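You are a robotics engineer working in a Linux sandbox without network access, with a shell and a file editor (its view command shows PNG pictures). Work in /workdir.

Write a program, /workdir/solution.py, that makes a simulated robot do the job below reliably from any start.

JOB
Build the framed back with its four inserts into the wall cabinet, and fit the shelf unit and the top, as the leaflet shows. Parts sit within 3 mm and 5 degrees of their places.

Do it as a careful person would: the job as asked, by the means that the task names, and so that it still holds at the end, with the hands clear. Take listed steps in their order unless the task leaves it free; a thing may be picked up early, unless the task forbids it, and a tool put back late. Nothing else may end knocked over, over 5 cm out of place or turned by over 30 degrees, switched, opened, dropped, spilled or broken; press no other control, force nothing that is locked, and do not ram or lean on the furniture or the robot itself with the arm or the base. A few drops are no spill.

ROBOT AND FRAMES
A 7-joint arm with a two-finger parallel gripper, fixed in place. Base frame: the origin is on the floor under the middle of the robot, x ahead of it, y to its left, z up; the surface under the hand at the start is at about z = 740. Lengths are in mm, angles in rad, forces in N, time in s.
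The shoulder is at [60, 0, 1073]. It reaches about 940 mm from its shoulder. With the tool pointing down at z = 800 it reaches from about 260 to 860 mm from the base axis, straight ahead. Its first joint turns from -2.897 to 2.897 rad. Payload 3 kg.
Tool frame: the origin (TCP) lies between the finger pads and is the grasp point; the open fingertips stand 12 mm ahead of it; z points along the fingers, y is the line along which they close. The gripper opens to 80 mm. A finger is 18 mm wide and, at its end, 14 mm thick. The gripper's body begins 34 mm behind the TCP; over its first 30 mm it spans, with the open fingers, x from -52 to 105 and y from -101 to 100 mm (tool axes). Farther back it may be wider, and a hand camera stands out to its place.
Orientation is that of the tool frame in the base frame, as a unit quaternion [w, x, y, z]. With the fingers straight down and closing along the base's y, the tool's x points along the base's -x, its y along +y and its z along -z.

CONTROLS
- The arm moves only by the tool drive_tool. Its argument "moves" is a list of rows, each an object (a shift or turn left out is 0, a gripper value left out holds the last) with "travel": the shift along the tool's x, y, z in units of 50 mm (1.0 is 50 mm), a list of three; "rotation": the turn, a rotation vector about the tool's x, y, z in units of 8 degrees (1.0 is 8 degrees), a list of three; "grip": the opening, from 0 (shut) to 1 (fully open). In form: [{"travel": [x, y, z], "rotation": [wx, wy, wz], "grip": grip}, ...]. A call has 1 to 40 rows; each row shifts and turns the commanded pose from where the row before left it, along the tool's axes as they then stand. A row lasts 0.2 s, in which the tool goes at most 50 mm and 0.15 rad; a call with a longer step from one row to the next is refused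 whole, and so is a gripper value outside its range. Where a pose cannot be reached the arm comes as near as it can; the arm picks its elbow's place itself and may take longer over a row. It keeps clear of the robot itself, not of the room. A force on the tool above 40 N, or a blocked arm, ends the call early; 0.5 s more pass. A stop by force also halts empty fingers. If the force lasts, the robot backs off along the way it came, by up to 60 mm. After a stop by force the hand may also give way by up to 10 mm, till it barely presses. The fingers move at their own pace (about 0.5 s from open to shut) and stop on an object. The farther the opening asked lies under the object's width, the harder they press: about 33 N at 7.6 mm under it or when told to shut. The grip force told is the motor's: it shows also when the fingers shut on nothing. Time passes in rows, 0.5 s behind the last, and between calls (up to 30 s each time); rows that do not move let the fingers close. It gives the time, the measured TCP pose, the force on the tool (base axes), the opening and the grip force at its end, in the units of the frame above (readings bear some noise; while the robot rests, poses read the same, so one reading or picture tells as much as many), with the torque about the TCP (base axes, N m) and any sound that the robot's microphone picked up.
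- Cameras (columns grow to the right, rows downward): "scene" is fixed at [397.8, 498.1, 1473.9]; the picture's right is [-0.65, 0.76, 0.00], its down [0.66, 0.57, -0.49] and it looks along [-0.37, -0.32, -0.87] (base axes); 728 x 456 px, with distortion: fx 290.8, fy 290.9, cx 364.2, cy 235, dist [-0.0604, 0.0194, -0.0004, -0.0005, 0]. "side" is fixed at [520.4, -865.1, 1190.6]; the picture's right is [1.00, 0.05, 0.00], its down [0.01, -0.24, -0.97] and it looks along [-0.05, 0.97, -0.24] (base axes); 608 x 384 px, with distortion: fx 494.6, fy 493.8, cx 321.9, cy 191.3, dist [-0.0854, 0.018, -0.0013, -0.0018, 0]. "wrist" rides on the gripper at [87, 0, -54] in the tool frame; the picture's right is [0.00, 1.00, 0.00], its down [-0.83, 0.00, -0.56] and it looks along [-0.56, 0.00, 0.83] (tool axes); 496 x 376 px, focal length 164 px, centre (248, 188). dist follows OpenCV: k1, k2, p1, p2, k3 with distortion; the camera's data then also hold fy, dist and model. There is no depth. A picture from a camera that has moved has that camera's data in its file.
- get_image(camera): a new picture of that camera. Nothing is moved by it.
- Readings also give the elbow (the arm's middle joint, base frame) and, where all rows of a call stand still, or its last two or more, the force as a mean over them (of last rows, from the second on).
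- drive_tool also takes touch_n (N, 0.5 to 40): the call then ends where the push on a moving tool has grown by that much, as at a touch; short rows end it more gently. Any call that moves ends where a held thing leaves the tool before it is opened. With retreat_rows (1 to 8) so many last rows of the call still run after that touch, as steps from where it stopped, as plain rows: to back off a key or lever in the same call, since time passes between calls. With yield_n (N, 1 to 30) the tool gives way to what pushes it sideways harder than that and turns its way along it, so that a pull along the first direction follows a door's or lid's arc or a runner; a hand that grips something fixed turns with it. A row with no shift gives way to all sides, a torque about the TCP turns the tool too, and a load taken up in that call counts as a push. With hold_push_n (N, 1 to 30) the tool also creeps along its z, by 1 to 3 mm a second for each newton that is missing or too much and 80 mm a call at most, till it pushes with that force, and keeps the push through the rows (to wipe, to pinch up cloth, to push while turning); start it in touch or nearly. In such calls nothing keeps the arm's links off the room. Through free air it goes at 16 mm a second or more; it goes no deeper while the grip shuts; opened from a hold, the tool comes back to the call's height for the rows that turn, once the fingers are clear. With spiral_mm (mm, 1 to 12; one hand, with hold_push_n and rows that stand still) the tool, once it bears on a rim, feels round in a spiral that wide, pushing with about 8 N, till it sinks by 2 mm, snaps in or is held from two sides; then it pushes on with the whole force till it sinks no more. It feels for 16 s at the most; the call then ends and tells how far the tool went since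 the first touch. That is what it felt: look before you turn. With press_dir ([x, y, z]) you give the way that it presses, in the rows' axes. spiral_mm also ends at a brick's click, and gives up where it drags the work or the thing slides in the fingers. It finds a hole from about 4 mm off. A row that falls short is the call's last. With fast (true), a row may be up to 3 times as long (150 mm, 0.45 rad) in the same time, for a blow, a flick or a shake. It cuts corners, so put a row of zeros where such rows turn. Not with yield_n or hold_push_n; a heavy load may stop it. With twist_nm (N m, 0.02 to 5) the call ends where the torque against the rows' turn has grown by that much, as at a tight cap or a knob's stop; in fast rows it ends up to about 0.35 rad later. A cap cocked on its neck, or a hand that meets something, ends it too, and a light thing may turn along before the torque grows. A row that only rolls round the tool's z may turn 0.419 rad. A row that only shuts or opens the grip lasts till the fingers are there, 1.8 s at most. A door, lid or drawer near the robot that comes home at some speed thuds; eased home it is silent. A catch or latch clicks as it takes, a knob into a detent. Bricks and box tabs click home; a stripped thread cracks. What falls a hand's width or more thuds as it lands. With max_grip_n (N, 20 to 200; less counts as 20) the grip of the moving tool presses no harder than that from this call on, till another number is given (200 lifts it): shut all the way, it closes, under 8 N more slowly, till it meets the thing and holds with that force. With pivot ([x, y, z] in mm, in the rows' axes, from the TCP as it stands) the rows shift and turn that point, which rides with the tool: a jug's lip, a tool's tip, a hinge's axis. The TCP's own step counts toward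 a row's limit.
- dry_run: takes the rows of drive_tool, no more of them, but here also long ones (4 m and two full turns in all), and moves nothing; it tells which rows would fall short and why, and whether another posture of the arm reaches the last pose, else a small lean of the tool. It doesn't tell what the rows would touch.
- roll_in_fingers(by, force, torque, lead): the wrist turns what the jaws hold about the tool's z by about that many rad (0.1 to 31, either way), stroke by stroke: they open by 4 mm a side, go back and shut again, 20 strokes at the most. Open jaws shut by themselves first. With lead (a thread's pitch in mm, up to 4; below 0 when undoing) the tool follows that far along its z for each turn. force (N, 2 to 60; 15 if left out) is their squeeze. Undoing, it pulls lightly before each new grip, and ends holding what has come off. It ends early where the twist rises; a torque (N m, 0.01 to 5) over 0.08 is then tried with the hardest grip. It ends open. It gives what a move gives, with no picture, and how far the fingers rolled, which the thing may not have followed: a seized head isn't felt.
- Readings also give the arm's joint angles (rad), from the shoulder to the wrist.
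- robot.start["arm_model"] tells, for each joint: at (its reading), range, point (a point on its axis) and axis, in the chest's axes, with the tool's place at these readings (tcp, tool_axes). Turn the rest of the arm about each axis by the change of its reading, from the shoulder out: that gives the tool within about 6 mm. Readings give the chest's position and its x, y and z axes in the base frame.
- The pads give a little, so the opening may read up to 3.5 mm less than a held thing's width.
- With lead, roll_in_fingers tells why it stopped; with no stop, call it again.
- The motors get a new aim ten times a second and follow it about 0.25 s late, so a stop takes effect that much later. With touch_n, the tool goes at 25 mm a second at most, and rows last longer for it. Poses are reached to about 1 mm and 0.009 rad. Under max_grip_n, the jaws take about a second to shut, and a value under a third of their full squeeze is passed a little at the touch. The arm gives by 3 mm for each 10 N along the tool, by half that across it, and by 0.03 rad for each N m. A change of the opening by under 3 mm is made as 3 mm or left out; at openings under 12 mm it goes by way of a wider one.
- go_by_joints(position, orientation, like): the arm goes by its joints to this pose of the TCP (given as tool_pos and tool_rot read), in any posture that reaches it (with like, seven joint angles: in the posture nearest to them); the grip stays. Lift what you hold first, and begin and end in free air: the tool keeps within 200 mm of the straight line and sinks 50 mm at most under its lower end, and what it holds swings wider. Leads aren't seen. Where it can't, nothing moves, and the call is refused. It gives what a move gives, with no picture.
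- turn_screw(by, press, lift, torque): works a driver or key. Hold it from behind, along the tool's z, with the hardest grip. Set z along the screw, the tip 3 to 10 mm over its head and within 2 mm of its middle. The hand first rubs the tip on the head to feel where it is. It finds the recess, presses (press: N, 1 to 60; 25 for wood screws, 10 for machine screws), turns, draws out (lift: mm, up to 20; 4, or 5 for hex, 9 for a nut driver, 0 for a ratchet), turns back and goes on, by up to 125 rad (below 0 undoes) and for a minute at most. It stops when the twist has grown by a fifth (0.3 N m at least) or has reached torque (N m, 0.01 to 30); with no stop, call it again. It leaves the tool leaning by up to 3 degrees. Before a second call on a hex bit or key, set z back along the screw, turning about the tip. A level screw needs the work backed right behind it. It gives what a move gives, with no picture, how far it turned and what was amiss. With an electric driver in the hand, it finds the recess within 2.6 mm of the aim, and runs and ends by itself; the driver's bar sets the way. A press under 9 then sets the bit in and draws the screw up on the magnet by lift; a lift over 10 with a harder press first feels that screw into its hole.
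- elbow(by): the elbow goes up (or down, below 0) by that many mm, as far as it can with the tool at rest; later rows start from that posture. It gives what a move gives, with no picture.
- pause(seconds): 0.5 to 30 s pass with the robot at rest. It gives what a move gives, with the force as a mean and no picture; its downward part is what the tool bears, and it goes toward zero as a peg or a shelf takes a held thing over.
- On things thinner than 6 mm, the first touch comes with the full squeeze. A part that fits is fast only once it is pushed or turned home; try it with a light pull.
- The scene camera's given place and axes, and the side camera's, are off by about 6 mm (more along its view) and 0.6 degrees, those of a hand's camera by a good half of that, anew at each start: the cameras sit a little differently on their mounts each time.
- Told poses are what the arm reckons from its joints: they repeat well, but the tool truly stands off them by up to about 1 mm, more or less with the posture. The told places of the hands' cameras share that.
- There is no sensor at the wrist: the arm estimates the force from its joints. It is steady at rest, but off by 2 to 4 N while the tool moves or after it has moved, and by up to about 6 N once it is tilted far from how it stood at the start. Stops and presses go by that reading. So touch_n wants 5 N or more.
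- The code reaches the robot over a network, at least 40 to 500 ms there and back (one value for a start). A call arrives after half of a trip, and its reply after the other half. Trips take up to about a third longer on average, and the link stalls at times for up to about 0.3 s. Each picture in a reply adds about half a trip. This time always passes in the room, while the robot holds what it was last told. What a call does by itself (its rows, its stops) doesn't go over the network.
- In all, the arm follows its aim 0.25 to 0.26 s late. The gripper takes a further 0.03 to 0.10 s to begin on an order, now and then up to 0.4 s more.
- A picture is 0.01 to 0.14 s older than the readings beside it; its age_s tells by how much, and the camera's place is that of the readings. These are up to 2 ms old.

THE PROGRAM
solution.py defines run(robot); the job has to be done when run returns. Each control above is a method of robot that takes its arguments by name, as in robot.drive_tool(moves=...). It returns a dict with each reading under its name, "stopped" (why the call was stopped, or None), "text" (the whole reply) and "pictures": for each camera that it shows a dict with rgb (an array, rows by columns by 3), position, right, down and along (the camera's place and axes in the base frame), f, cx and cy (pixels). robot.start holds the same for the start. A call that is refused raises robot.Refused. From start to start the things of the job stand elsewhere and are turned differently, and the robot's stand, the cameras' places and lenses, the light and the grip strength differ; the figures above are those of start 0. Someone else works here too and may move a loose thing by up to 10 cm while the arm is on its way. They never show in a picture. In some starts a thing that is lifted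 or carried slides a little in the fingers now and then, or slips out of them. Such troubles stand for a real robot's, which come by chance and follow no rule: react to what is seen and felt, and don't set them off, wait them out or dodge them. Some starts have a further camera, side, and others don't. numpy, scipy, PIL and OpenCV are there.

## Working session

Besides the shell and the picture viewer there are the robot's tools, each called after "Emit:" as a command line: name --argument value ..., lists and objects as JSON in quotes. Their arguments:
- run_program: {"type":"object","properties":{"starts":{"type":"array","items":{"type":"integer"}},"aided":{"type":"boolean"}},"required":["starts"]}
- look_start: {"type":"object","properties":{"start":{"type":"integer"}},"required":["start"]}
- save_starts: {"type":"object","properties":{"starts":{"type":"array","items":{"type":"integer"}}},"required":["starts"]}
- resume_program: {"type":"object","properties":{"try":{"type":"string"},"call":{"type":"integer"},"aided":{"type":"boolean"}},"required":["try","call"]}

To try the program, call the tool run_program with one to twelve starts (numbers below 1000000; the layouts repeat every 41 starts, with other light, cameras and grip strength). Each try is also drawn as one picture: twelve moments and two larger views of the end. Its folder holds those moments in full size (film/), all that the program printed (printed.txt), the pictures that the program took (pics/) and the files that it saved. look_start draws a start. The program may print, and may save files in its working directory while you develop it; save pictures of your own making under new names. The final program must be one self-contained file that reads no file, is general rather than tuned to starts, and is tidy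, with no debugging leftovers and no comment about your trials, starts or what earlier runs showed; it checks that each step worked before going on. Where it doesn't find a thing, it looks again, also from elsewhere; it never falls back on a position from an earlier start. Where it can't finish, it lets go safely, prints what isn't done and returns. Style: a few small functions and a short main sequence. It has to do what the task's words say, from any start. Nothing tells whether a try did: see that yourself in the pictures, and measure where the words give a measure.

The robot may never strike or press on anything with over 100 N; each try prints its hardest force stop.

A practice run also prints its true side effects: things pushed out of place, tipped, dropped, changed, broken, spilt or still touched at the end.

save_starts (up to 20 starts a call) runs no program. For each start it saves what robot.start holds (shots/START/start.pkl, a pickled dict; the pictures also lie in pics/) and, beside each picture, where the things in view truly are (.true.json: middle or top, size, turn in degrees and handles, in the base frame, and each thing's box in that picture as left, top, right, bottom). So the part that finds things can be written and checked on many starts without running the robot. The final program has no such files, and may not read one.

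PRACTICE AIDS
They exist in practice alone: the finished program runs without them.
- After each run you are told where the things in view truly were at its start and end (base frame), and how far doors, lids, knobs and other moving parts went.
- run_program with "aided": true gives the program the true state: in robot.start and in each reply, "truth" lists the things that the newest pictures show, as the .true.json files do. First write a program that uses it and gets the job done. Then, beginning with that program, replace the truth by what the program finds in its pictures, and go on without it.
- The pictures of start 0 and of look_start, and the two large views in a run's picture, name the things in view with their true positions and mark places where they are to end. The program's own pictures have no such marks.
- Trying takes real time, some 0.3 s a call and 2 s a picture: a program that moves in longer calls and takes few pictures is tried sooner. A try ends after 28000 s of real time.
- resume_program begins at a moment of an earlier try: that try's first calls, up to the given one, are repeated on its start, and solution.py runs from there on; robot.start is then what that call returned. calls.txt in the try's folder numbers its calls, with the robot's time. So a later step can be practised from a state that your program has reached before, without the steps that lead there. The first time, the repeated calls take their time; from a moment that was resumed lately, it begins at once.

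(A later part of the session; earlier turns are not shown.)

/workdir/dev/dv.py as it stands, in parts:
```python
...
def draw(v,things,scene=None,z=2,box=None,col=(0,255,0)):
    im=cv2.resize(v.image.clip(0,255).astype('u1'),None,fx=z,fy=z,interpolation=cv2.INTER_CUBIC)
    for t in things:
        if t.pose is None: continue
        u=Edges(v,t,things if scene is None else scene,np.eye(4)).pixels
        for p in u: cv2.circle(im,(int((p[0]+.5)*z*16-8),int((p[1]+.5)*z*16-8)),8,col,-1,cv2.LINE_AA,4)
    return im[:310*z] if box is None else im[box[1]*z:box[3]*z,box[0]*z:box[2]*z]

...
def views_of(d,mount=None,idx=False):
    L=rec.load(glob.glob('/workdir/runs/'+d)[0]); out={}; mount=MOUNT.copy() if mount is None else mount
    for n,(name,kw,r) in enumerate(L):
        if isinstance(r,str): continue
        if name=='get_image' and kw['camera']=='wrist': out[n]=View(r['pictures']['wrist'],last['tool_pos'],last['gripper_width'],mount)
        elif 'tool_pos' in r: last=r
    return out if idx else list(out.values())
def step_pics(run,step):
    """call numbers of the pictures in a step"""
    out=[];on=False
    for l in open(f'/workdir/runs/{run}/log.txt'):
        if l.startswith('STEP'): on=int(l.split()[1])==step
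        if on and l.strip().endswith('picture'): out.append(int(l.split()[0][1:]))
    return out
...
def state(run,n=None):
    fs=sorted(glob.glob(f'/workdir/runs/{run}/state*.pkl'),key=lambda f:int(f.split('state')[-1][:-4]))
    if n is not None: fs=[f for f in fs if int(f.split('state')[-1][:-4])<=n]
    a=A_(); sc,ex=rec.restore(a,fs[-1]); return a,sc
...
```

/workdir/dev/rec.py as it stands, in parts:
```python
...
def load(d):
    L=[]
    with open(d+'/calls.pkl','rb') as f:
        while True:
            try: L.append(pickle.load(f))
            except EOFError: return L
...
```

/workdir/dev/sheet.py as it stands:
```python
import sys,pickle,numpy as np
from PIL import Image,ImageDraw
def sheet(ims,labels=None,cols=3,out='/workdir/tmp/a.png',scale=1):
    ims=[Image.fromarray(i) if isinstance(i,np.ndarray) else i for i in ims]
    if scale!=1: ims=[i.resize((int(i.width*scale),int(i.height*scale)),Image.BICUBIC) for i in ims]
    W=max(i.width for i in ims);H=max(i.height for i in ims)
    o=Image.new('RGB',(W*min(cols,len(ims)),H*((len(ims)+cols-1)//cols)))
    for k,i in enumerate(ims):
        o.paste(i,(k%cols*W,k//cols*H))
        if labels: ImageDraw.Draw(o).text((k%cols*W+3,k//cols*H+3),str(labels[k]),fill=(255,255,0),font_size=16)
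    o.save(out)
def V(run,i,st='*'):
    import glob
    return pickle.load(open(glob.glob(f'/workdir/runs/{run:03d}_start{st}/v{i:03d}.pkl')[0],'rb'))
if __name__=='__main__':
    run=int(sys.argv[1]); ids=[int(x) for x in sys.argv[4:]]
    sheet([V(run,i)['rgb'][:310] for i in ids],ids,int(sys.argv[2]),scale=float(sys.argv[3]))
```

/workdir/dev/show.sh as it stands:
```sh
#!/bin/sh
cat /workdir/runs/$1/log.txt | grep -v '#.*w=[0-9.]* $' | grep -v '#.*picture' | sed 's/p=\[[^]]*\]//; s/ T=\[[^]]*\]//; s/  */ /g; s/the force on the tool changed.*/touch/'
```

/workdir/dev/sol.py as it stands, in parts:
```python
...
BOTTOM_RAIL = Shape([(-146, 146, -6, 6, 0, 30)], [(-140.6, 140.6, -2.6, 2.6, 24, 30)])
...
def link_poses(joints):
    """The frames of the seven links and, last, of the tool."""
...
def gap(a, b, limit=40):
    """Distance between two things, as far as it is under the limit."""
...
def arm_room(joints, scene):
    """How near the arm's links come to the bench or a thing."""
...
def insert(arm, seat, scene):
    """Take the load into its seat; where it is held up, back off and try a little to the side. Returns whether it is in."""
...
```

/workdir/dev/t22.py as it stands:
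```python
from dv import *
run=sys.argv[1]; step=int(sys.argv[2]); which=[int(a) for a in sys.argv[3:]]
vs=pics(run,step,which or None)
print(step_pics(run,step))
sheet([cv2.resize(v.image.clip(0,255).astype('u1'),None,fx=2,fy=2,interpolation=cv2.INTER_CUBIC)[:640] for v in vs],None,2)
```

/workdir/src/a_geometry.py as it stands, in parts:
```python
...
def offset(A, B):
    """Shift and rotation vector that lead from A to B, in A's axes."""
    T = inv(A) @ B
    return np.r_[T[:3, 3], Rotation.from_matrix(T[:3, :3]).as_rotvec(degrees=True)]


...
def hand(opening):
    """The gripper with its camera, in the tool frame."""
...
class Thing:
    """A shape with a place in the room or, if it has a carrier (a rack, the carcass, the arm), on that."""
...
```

```bash
cd /workdir && cp dev/sol.py bak/sol023.py; tail -12 runs/023_start71/log.txt | cut -c1-220; python - <<'E'
import sys; sys.path.insert(0,'/workdir/dev')
from dv import *
L=rec.load('/workdir/runs/023_start71')
for n,kw,r in L[-4:]: print(n,{k:np.round(v,2) for k,v in kw.items() if k!='camera'},r.get('joint angles'),r.get('tool_pos'),r.get('clock'))
E
dev/show.sh 023_start45 | awk '/^STEP 0/,0' | cut -c1-200 | grep -v "^ *bottom rail 0" | head -14
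```

```text
    middle rail 0 0.44 0.64
    top rail 0 0.6 1.54
    split insert 0 0.45 1.31
== state 28
STEP 0 bottom rail
   shift bottom rail 3.4 [120.   0. -25.   0. -12.   0.] [0. 0. 0. 0. 0. 0.] [-70.   0.   0.  -0.  -0.  -0.] 0.5
   TRAVEL 11 -2 2
  #29 go_by t=80.6 p=[312.2, 437.6, 1200.5] F=[-0.5, -2.3, 0.1] T=[0.09, 0.03, 0.08] w=80.0 
  #30 go_by t=82.7 p=[329.6, 464.4, 954.3] F=[-1.1, -1.3, 6.3] T=[-0.21, -0.14, 0.05] w=80.0 the force on the tool passed its limit at 86 N (the readings
! step 0 the arm was stopped: the force on the tool passed its limit at 86 N (the readings are from after the stop); the commanded pose is now the measured one
== state 30
real 82 s, waiting 42 s, 30 calls
pause {'seconds': np.float64(0.5)} [0.175, 0.075, 0.07, 1.902, 0.375, 0.869, -3.449] [671.3, 189.3, 1139.9] 44.1
get_image {} None None None
go_by_joints {'position': array([ 312.08,  437.42, 1200.  ]), 'orientation': array([ 0.1 , -0.37,  0.92,  0.04]), 'like': array([ 1.15, -0.3 , -0.07,  2.12, -0.09,  1.13,  0.35])} [1.072, -0.302, -0.002, 2.119, -0.072, 1.124, 0.332] [312.2, 437.6, 1200.5] 80.6
go_by_joints {'position': array([312.09, 437.43, 856.93]), 'orientation': array([ 0.1 , -0.37,  0.92,  0.04]), 'like': array([ 1.16,  0.23, -0.11,  2.51, -0.15,  0.21,  0.44])} [1.052, 0.065, 0.0, 2.379, -0.162, 0.517, 0.438] [329.6, 464.4, 954.3] 82.7
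STEP 0 bottom rail
 shift bottom rail 5.0 [136. 0. -25. 0. -24. 0.] [0. 0. 0. 0. 0. 0.] [-0. 35. -0. 0. -0. 0.] 0.5
 watch [('bottom rail', 0.94), ('middle rail', 0.82), ('top rail', 0.87)]
 far fit 0.94 [-0.12 -0.17 0.04 -0. -0.03 -0.06]
 near fit 0.91 [ 0.08 -0.1 0.3 -0.01 -0.04 0.02]
 #37 drive t=74.1 F=[0.3, 0.4, -1.0] w=17.0 stopped in row 6: touch
! found again bottom rail [-0.03 0.2 0.08 0.05 0.04 0.02]
 shift bottom rail 4.8 [136. 0. -25. 0. -24. 0.] [0. 0. 0. 0. 0. 0.] [-0. 35. -0. -0. -0. -0.] 0.5
 watch [('bottom rail', 0.95), ('middle rail', 0.8), ('top rail', 0.88)]
 far fit 0.95 [-0.19 -0.13 -0.09 -0.03 -0.02 0.02]
 near fit 0.91 [-0.01 -0.01 0.12 -0.02 -0.01 -0.05]
 #55 drive t=102.4 F=[4.4, 2.3, 2.9] w=17.0 stopped in row 7: touch
! found again bottom rail [ 0.18 -0.05 -0.37 0.04 0.03 -0.03]
 shift bottom rail 5.0 [136. 0. -25. 0. -24. 0.] [0. 0. 0. 0. 0. 0.] [ 0. 35. -0. 0. 0. -0.] 0.5
```

View /workdir/runs/023_start71/film.png

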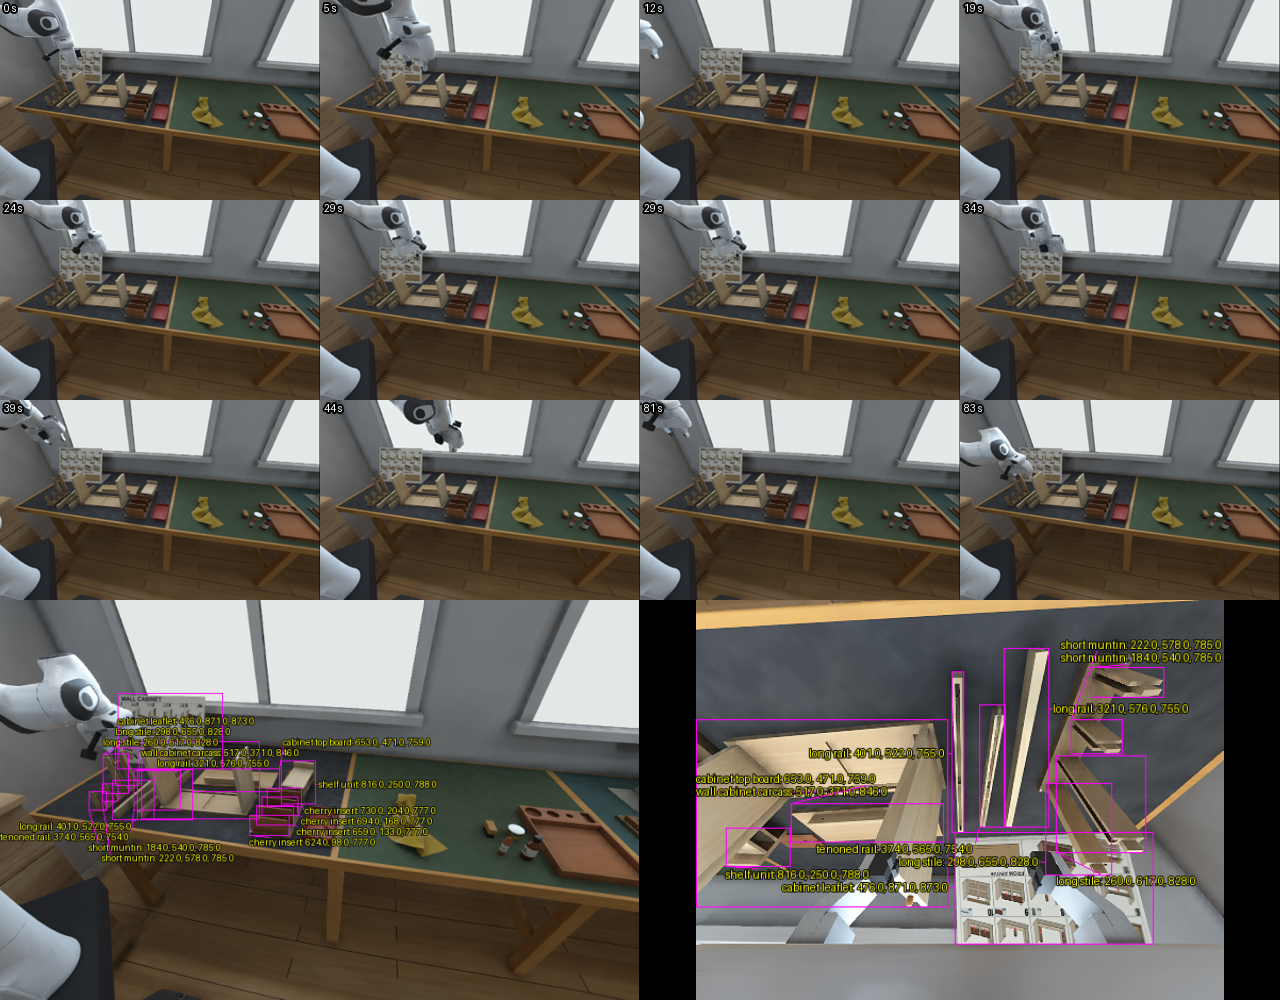

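```bash
cd /workdir/dev && cat > t26.py <<'E'
from dv import *
run='023_start45'
a,sc=state(run,28); L=rec.load('/workdir/runs/'+run); vs=views_of(run,a.mount,True)
part=[t for t in sc if t.shape is BOTTOM_RAIL][0]
for n in range(30,40): print(n,L[n][0],len(L[n][1].get('moves',[])),L[n][2].get('tool_pos'),L[n][2].get('wrist_force'),L[n][2].get('torque'))
for n,(k,kw,r) in enumerate(L):
    if isinstance(r,dict) and r.get('stopped'):
        T=link_poses(np.array(r['joint angles']))[-1]
        print(n,offset(part.pose,T)[:3],'rooms',[(t.name,round(gap(Thing(hand(17),T),t),1)) for t in sc if gap(Thing(hand(17),T),t)<30],round(arm_room(np.array(r['joint angles']),sc)),r['joint angles'])
ids=step_pics(run,0)
sheet([draw(vs[i],sc) for i in ids[:2]],None,2)
E
python t26.py; cd ..; dev/show.sh 023_start60 | awk '/^STEP 10/,0' | cut -c1-150 | grep -v "^ *insert 0" | head -48
```

```text
30 go_by_joints 0 [0.6, 674.0, 855.0] [-0.8, 0.7, -2.4] [-0.03, 0.04, 0.06]
31 drive_tool 1 [0.3, 673.7, 854.8] [-0.6, 0.6, -2.3] [-0.05, 0.05, 0.07]
32 pause 0 [0.3, 673.7, 854.9] [-0.6, 0.6, -2.3] [-0.05, 0.05, 0.07]
33 get_image 0 None None None
34 drive_tool 6 [0.4, 673.8, 805.2] [-1.6, 1.7, 0.5] [-0.23, -0.01, 0.13]
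35 pause 0 [0.5, 673.7, 805.3] [-1.5, 1.7, 0.4] [-0.23, -0.01, 0.12]
36 get_image 0 None None None
37 drive_tool 7 [1.2, 674.1, 780.8] [0.3, 0.4, -1.0] [-0.03, 0.16, 0.14]
38 drive_tool 2 [0.4, 673.6, 854.9] [0.8, 1.9, -1.3] [-0.11, 0.09, 0.0]
39 go_by_joints 0 [80.2, 659.2, 1060.5] [-0.8, 0.5, -1.9] [-0.1, 0.02, 0.09]
37 [-135.49   -0.54   40.57] rooms [('muntin', np.float64(12.6)), ('bottom rail', np.float64(2.0))] 68 [1.944, 0.773, -0.298, 1.873, -0.414, 0.251, 1.229]
55 [-135.67   -0.99   32.25] rooms [('muntin', np.float64(10.1)), ('bottom rail', np.float64(1.5))] 62 [1.929, 0.789, -0.284, 1.868, -0.391, 0.236, 1.204]
73 [-135.32   -1.41   40.  ] rooms [('muntin', np.float64(12.4)), ('bottom rail', np.float64(1.1))] 67 [1.951, 0.775, -0.304, 1.873, -0.387, 0.255, 1.211]
91 [-135.68   -1.8    30.3 ] rooms [('post rack', np.float64(29.6)), ('muntin', np.float64(10.8)), ('bottom rail', np.float64(0.7))] 61 [1.936, 0.794, -0.291, 1.868, -0.379, 0.234, 1.204]
109 [-135.59   -0.69   35.49] rooms [('muntin', np.float64(11.0)), ('bottom rail', np.float64(1.8))] 65 [1.946, 0.785, -0.3, 1.871, -0.389, 0.239, 1.213]
127 [-136.23   -1.17   39.59] rooms [('muntin', np.float64(13.1)), ('bottom rail', np.float64(1.3))] 68 [1.963, 0.777, -0.314, 1.876, -0.37, 0.251, 1.201]
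STEP 10 insert
 hold insert 1.0 [ -0. 0. -46. 0. 0. 0.] [0. 0. 0. 0. 0. 0.]
 watch [('carcass', 0.91), ('top', 0.76)]
 far fit 0.88 [-0.24 -0.03 0.08 -0.02 0.01 -0.1 ]
 near fit 0.78 [ 0.02 0.05 0.01 -0.02 0.05 0.1 ]
 gripped 4.2 [ 0.16 0.42 0.21 -0.03 -0.04 -0.06]
 slip [-0.5 0. ] 0.48 +0.00
 held 0.86 [-0. 0.13 -0. 0.08 -0. -0.02]
 fit carcass 0.79 [ 0.05 0.37 0.06 -0. 0. 0.01] 0.79 [-0.06 0.47 0.15 -0. 0. -0.01]
 slip [-0.5 0. ] 0.50 +0.00
 held 0.75 [-0. 0.05 -0. 0.07 -0. -0.02]
 fit carcass 0.88 [-0.88 0.29 0.38 0. 0. -0.11] 0.89 [-1.1 0.42 0.66 0. -0. -0.15]
 at [ 0.5 0. 82. 0. ] [ 0.34 0.25 82.46 0.02 0.12 0.01] 
 at [ 0.5 0. 79. 0. ] [ 0.63 -0.03 78.86 0.02 0.12 0.01] 
 at [ 0.5 0. 70. 0. ] [ 0.77 -0.04 69.86 0.02 0.12 0.01] 
 slip [ 1.25 -1. ] 0.51 +0.03
 held 0.77 [ 0. -0.07 -0. -0.04 -0. -0.02]
 fit carcass 0.81 [ 0.02 -0.16 0.05 0. -0. -0.02] 0.81 [ 0.02 -0.18 0.08 0. -0. -0.03]
 end [ 0.57 -0.06 69.81 -0.04 0.15 0.09] left 70.0
 #520 drive t=781.8 F=[-0.2, 0.6, 0.7] w=4.2 stopped in row 2: touch
 at [ 0.5 0. 59. 0. ] [ 0.43 0.85 62.41 -0.01 -0.49 -0.09] STOP
 slip [-0.5 -0.75] 0.42 +0.01
 held 0.78 [ 0. -0.26 0. -0.23 -0. 0.02]
 fit carcass 0.85 [ 0.02 0.29 -0.03 0. -0. -0.02] 0.85 [-0.01 0.3 -0.02 0. -0. -0.02]
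 end [ 0.26 0.58 62.54 -0.1 0.07 0.05] left 62.6
 RETRY
 slip [ 1.25 -2. ] 0.33 +0.01
 held 0.79 [ 0. -0.1 0. -0.08 -0. -0. ]
 fit carcass 0.85 [ 0.08 -0.22 -0.09 0. -0. -0. ] 0.85 [ 0.11 -0.24 -0.11 0. -0. -0. ]
 at [ 0.5 -0.7 59. 0. ] [ 0.49 0.33 61.93 0.04 -0.46 -0.06] 
 slip [-0.75 -1.5 ] 0.45 +0.25
 held 0.84 [ 0. -0.15 0. -0.17 0. 0.01]
 fit carcass 0.89 [ 0.15 -0.02 0.06 0. -0. 0.03] 0.89 [ 0.17 -0.04 0.05 0. -0. 0.04]
 end [ 1.36 -0.17 60.85 -0.05 -1.91 0.02] left 62.8
 RETRY
 slip [-14.25 9. ] 0.47 +0.06
 held 0.60 [ 0. 0.08 -0. 0.23 -0. -0.05]
 fit carcass 0.84 [-0.32 0.05 -0.06 0. 0. -0.02] 0.85 [-0.35 0.09 -0.07 0. -0. -0.03]
 at [ 0.5 0.6 59. 0. ] [ 0.53 1. 59.71 0.09 0.05 0.28] 
 slip [-0.75 0.75] 0.63 +0.03
 held 0.67 [-0. 0.21 -0. 0.23 0. -0.01]
 fit carcass 0.89 [ 0.34 0.2 0.05 0. -0. -0. ] 0.90 [ 0.37 0.21 0.04 0. -0. -0.01]
 end [ 0.45 0.76 59.56 0.32 0.11 0.33] left 59.7
 #535 drive t=796.0 F=[-1.5, 3.6, 0.7] w=4.2 stopped in row 5: touch
 at [ 0 0 13 0] [-0.41 -0.34 38.06 0.27 0.16 0.27] STOP
 slip [-1. -0.75] 0.51 +0.18
 held 0.70 [ 0. -0.31 0. -0.25 -0. -0.01]
 fit carcass 0.90 [ 0.27 -0.74 -0.3 -0. 0. 0.1 ] 0.90 [ 0.3 -0.79 -0.32 0. 0. 0.12]
```

View /workdir/tmp/a.png

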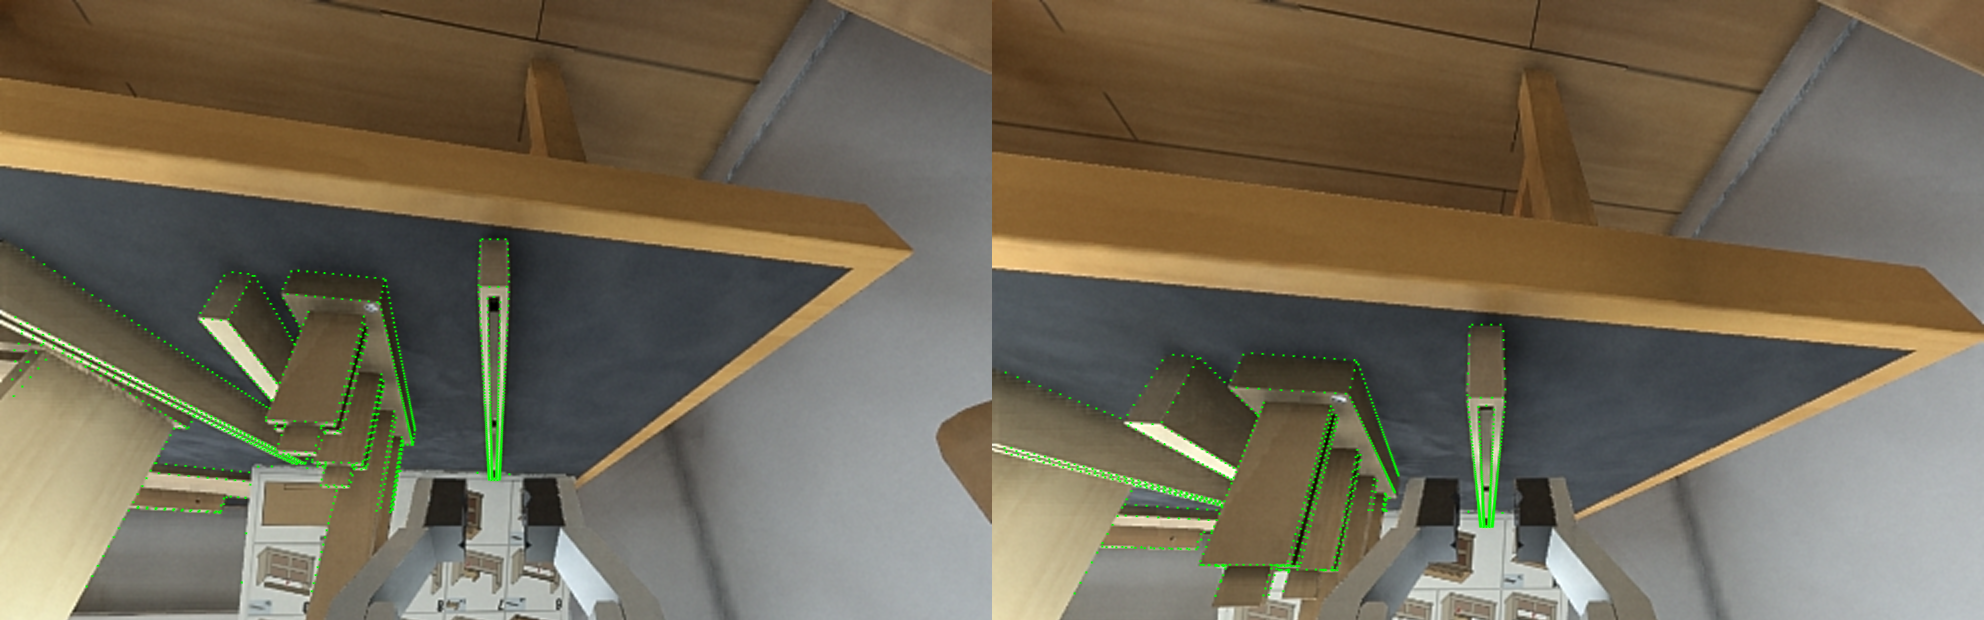

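```bash
cd /workdir; dev/show.sh 023_start60 | awk '/^STEP 9/,/^STEP 10/' | grep -v "fit carcass" | cut -c1-120; dev/show.sh 023_start60 | awk '/^STEP 10/,0' | grep -E "^ (at|end)|slip|!" | cut -c1-100 | tail -n +19 | head -30; cd dev; python t22.py 023_start60 10 3 4 5 6 7 9
```

```text
STEP 9 insert
 hold insert 3.3 [ 15. 0. -46. 0. -12. 0.] [0. 0. 0. 0. 0. 0.]
 watch [('carcass', 0.73), ('top', 0.79)]
 far fit 0.88 [ 0.1 -0. -0.06 -0.06 -0.03 -0.08]
 near fit 0.78 [ 0.21 -0.09 -0.17 0.01 -0.02 0.02]
 gripped 4.2 [ 0.03 0.13 -0.16 -0.07 -0.13 -0.04]
 slip [ 0.25 -0.5 ] 0.52 +0.00
 held 0.82 [ 0. 0.29 0. 0.19 0. -0.04]
 slip [ 0. -0.25] 0.51 +0.00
 held 0.71 [-0. -0.09 -0. -0.12 0. -0. ]
 at [-0.5 0. 82. 0. ] [-0.08 0.19 81.71 0.02 -0.11 -0.2 ] 
 at [-0.5 0. 79. 0. ] [-0.15 0.11 78.71 0.02 -0.11 -0.2 ] 
 at [-0.5 0. 70. 0. ] [-0.99 0.52 70.11 0.02 -0.11 -0.2 ] 
 slip [0.25 7.75] 0.54 +0.10
 held 0.84 [ 0. -0.21 -0. -0.19 -0. 0.02]
 end [-0.98 0.58 70.22 0.23 -0.02 -0.03] left 70.2
 at [-0.5 0. 59. 0. ] [-0.9 0.74 58.89 0.21 -0.11 -0.2 ] 
 slip [0.25 7.75] 0.55 +0.11
 held 0.67 [-0. -0.45 -0. -0.07 0. 0.11]
 end [ 5.57 0.92 57.84 0.3 -7.75 0.03] left 65.6
 RETRY
 slip [0. 0.25] 0.64 +0.00
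 held 0.65 [-0. 0.49 0. -0.02 0. -0.14]
 at [-0.5 -0.7 59. 0. ] [ 0.92 -1.33 58.73 -0.01 -0.22 -0.16] 
 slip [0.25 0.25] 0.49 +0.00
 held 0.88 [-0. -0.07 -0. -0.02 0. 0.02]
 end [ 0.86 -1.32 58.5 0. -0. 0.07] left 58.5
 #446 drive t=692.6 F=[0.7, -2.3, 2.1] w=4.2 stopped in row 2: touch
 at [ 0 0 13 0] [ 1.3 -0.54 54.67 -0.01 -0.11 0.02] STOP
 slip [0.25 0.25] 0.46 +0.00
 held 0.73 [-0. -0.02 -0. -0.04 0. -0. ]
 end [ 1.38 -0.47 54.84 0.08 -0.05 0.11] left 54.9
 RETRY
 slip [-1.5 -1.5] 0.47 +0.00
 held 0.79 [-0. -0.03 -0. -0.09 0. -0.01]
 #452 drive t=698.5 F=[2.3, -2.0, 0.3] w=4.2 stopped in row 4: touch
 at [ 0. -0.7 13. 0. ] [ 1.8 0.08 51.28 0.27 0.2 0.23] STOP
 slip [0.75 0.25] 0.43 +0.00
 held 0.80 [-0. 0.06 0. 0.12 0. 0.01]
 end [ 0.82 -1.07 51.5 0.24 0.03 -0.41] left 51.5
 RETRY
 slip [-0.75 -1. ] 0.43 +0.00
 held 0.84 [-0. 0. 0. 0.02 0. 0. ]
 #458 drive t=705.3 F=[3.0, -2.0, 1.1] w=4.2 stopped in row 8: touch
 at [ 0. 0.6 13. 0. ] [ 0.41 1.18 19.96 0.24 0.5 -0.55] STOP
 slip [-0.5 -2.5] 0.34 +0.03
 held 0.23 [-0. -0.96 -0. -0.01 0. 0.27]
 end [ 0.95 1.78 20.02 0.27 0.09 0.11] left 20.1
 RETRY
 slip [-8. 1.25] 0.39 +0.14
 held 0.55 [-0. 0.22 0. -0.01 0. -0.07]
 at [ 1. -0.2 13. 0. ] [ 0.55 0.03 13.65 0.1 0.04 -0.06] 
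 at [ 1. -0.2 10. 0. ] [ 0.48 0.15 10.95 0.07 0.41 -0.1 ] 
 #466 drive t=712.9 F=[-0.7, -0.7, 1.5] w=4.2 stopped in row 3: touch
 at [ 1. -0.2 -3. 0. ] [ 0.4 0.29 6.14 0.22 0.35 -0.12] STOP
 #468 drive t=717.6 F=[-1.3, 0.0, -0.2] w=4.2 stopped in row 2: touch
 at [ 1. -0.2 -3. 0. ] [ 1.15 0.99 5.8 -0.06 -0.15 -0.03] STOP
 slip [-0.5 7. ] 0.79 +0.28
 held 0.00 [0. 0. 0. 0. 0. 0.]
 end [ 8.11 0.17 3.82 0.08 -7.08 0.03] left 10.9
 RETRY
 slip [-13. -0.5] 0.67 +0.31
 held 0.00 [-0. 0. 0. -0. -0. 0.]
 at [-1. -0.2 13. 0. ] [-1.21 0.13 14.63 0.3 0.21 -0.15] 
 at [-1. -0.2 10. 0. ] [-1.41 0.33 12.03 0.28 0.2 -0.25] 
 at [-1. -0.2 -3. 0. ] [-0.63 -0.89 -1.27 0.28 0.2 -0.25] 
 slip [ 1.25 11.25] 0.82 +0.68
 held 0.00 [-0. 0. 0. 0. -0. 0.]
 end [ 13.27 -1.28 -1.2 0.26 -11.08 -0.22] left 9.9
 RETRY
 slip [-0.25 -0.25] 0.42 +0.00
 held 0.00 [ 0. -0. 0. 0. -0. -0.]
 at [ 0. -1.3 13. 0. ] [ 0.29 -1.07 15.1 0.01 0.09 -0.1 ] 
 at [ 0. -1.3 10. 0. ] [ 0.38 -1.19 11.48 -0.07 0.01 -0.03] 
 at [ 0. -1.3 -3. 0. ] [-0.53 -0.98 -1.42 -0.07 0.01 -0.03] 
 held 0.00 [-0. -0. 0. -0. 0. 0.]
 end [-0.54 -0.62 -0.8 -0.02 0.05 -0.02] left -0.7
 seen 0.10 [ 0.31 -0.12 -0.05 0.02 0.08 0.02]
== state 492
STEP 10 insert
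 at [ 0 0 13 0] [-0.41 -0.34 38.06 0.27 0.16 0.27] STOP
 slip [-1. -0.75] 0.51 +0.18
 end [-0.53 -0.41 37.38 0.06 -0.49 0.21] left 37.9
 slip [-0.75 0.75] 0.60 +0.05
 at [ 0. -0.7 13. 0. ] [-0.65 -0.37 33.23 0.26 -0.61 0.25] STOP
 slip [-1. -8.5] 0.47 +0.22
 end [ 3.55 -0.49 34.48 0.11 -8.59 -0.75] left 43.1
 slip [-2.5 2.25] 0.55 +0.07
 at [ 0. 0.6 13. 0. ] [ 1.1 -0.9 37.3 0.08 -5.42 -1.17] STOP
 slip [-1. 0.25] 0.58 +0.02
 end [ 2.51 -0.7 36.99 0.05 -5.35 -1.03] left 42.4
 slip [-2.5 1.5] 0.56 +0.03
 at [ 1. -0.2 13. 0. ] [ 1.98 -0.82 37.51 0.04 -3.42 -0.76] STOP
 slip [-1. -2.75] 0.49 +0.28
 end [ 4.3 -0.55 37.16 0.11 -5.78 -0.79] left 43.0
 slip [-1. 1.] 0.53 +0.03
 at [-1. -0.2 13. 0. ] [-1.93 -0.54 27.47 0.09 -0.89 -0.15] STOP
 slip [ -1. -11.75] 0.43 +0.28
 end [ 11.31 -1.12 28.55 0.02 -12.61 0.34] left 41.1
 slip [-1. 1.25] 0.36 +0.02
 at [ 0. -1.3 13. 0. ] [ 10.31 0.22 36.44 0.18 -10.89 -0.15] STOP
 slip [0.5 0. ] 0.18 +0.00
 end [ 7.48 0.53 36.02 -0.15 -10.86 -0.5 ] left 46.9
 slip [-21. 2.] 0.45 +0.31
 at [ 2.5 0. 13. 0. ] [-3.95 0.76 13.34 0.49 4.27 0.23] 
 at [ 2.5 0. 10. 0. ] [-4.02 1.11 13.34 0.49 4.27 0.23] STOP
 slip [-1. -0.5] 0.61 +0.00
 end [-4.42 1.41 13.42 0.56 4.21 0.33] left 17.7
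 slip [-2.5 -1.75] 0.60 +0.01
 at [-2.5 0. 13. 0. ] [-7.58 1.16 13.45 0.64 4.36 0.58] 
[497, 500, 508, 511, 514, 519, 522, 525, 528, 531, 534, 537, 540, 543, 546, 549, 552, 555, 558, 561, 564, 567, 570, 574, 577, 584, 587, 600, 605, 608, 611]
```

View /workdir/tmp/a.png

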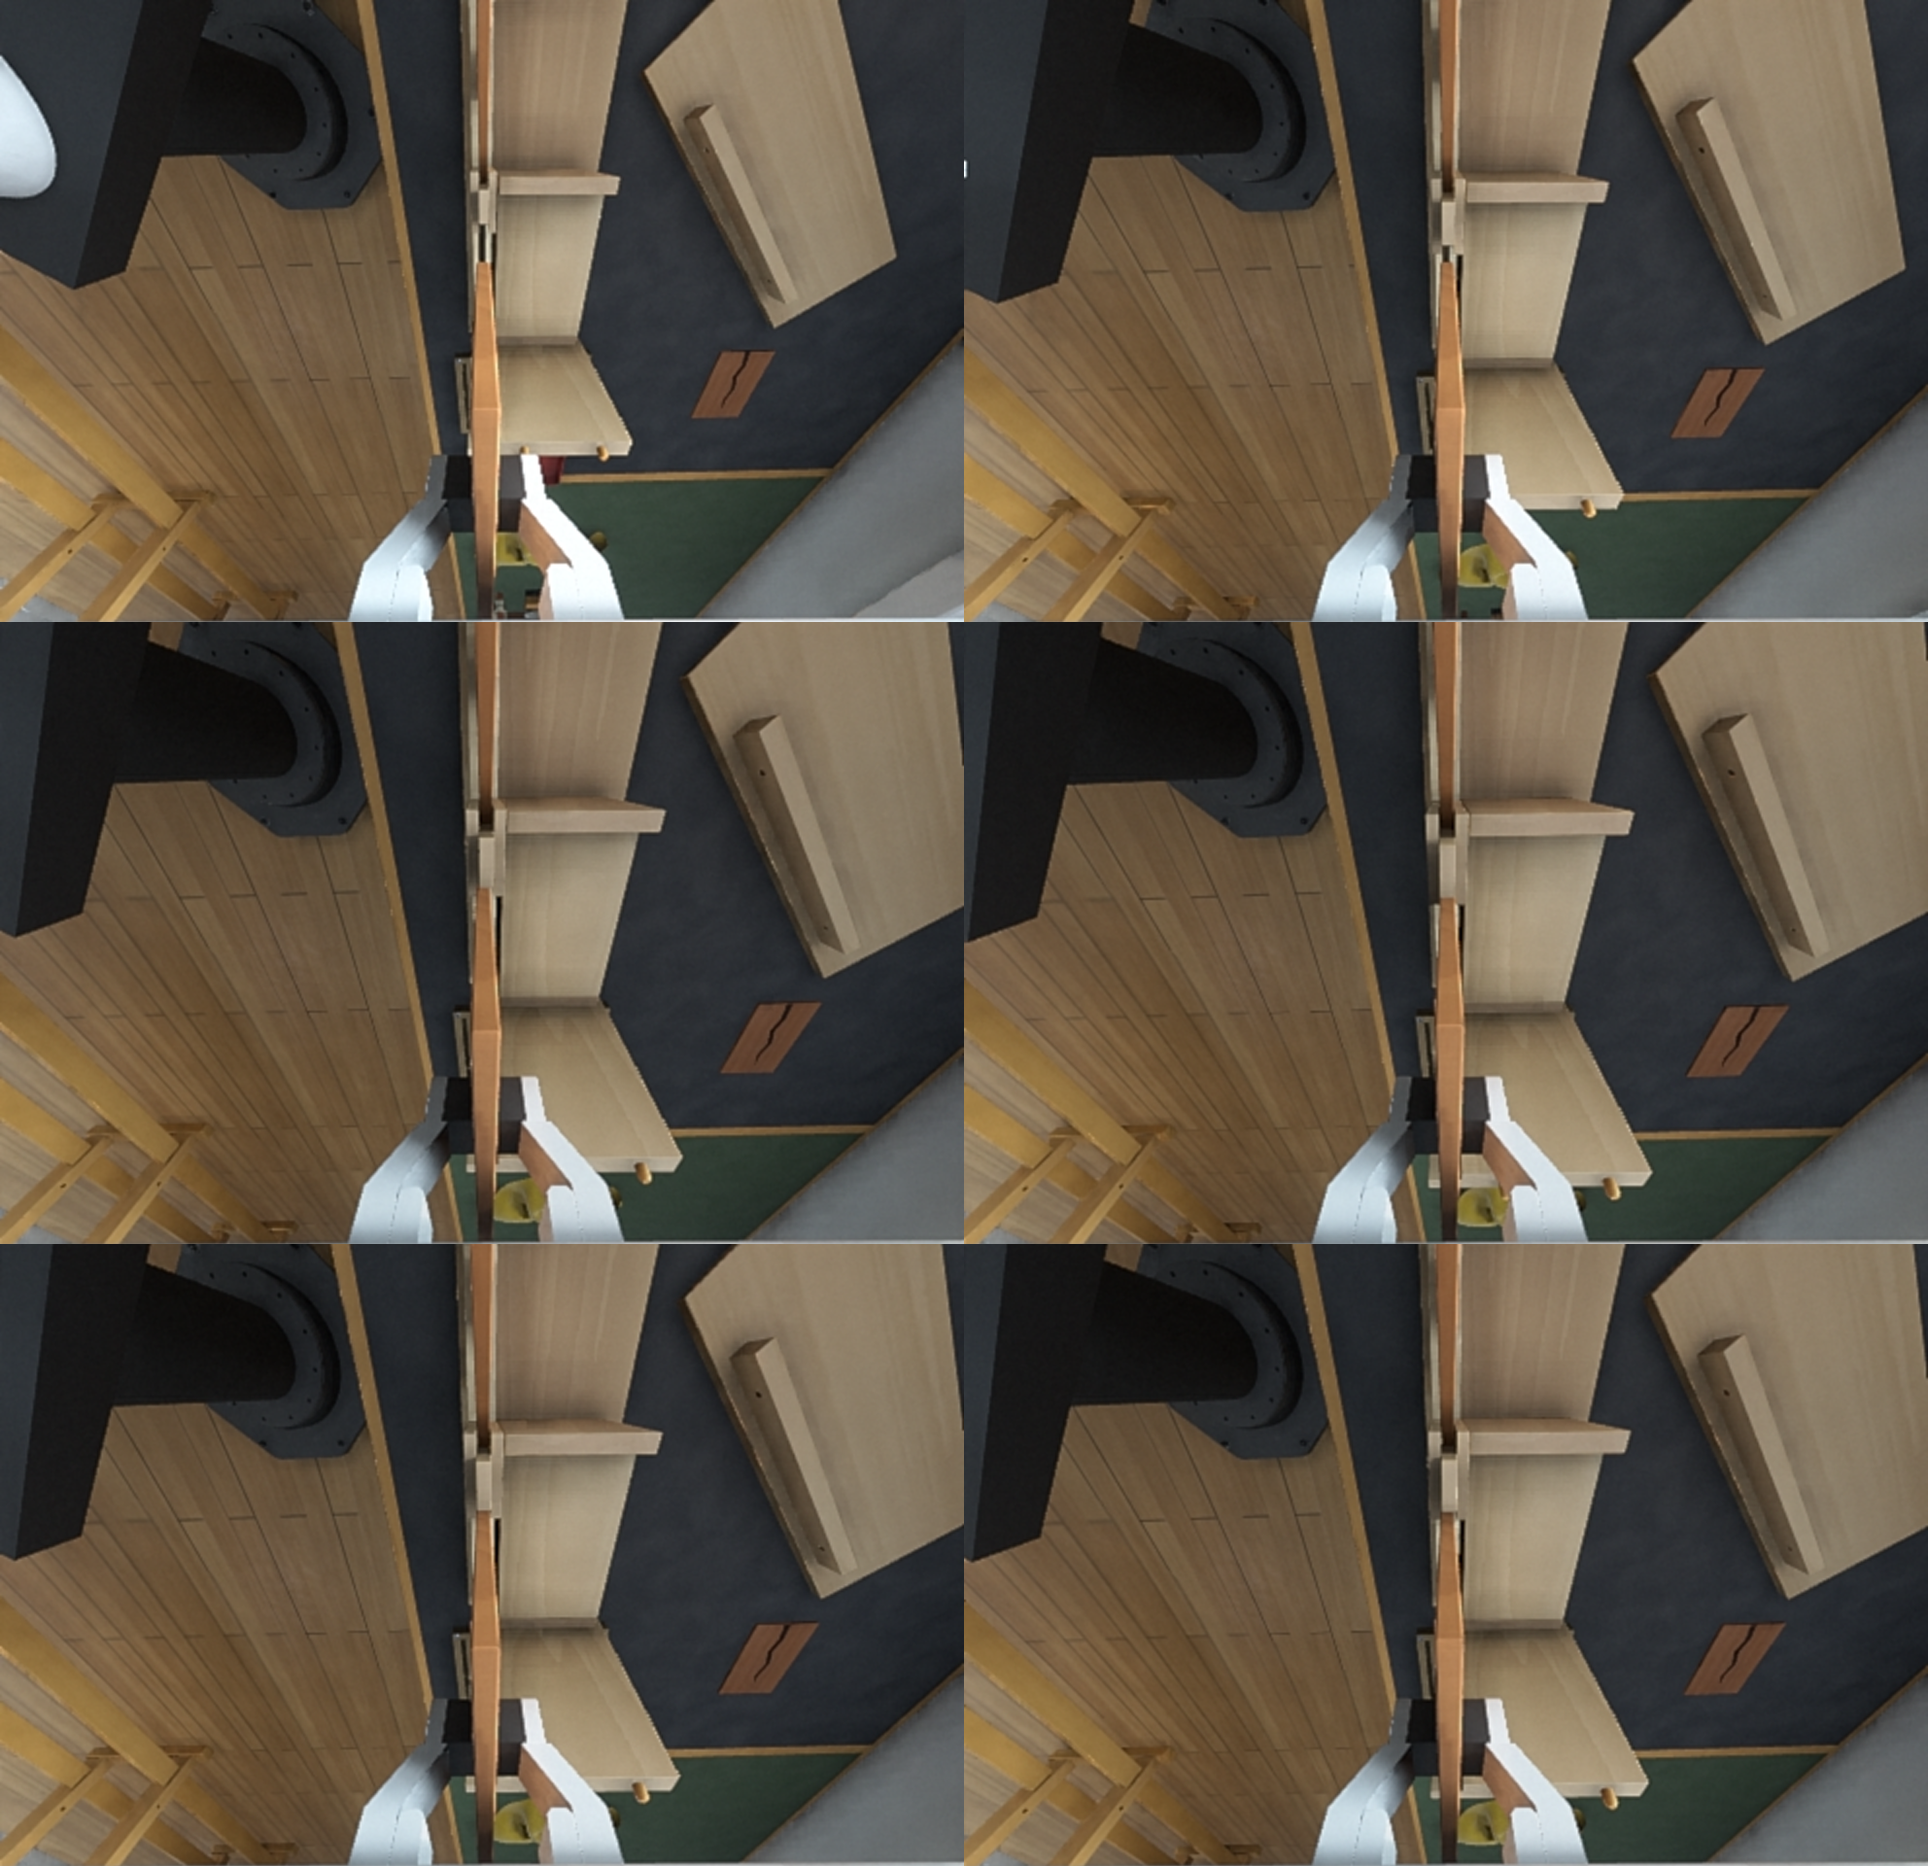

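```bash
cd /workdir/dev && cat > t27.py <<'E'
from dv import *
def strips(run,steps,n=12):
    out=[]
    a,sc=state(run); vs=views_of(run,a.mount,True)
    for k in steps:
        ids=step_pics(run,k)[2:-1][:n]
        out+=[cv2.resize(vs[i].image[90:320,236:260].clip(0,255).astype('u1'),None,fx=2.5,fy=2.5,interpolation=cv2.INTER_CUBIC) for i in ids]+[np.zeros((575,10,3),'u1')]
    return np.hstack(out)
rows=[strips('023_start60',(4,9),16),strips('022_start3',(4,5,9,10),8),strips('022_start17',(4,5,9,10),8)]
sheet(rows,None,1)
E
python t27.py
```

```text
(no output)
```

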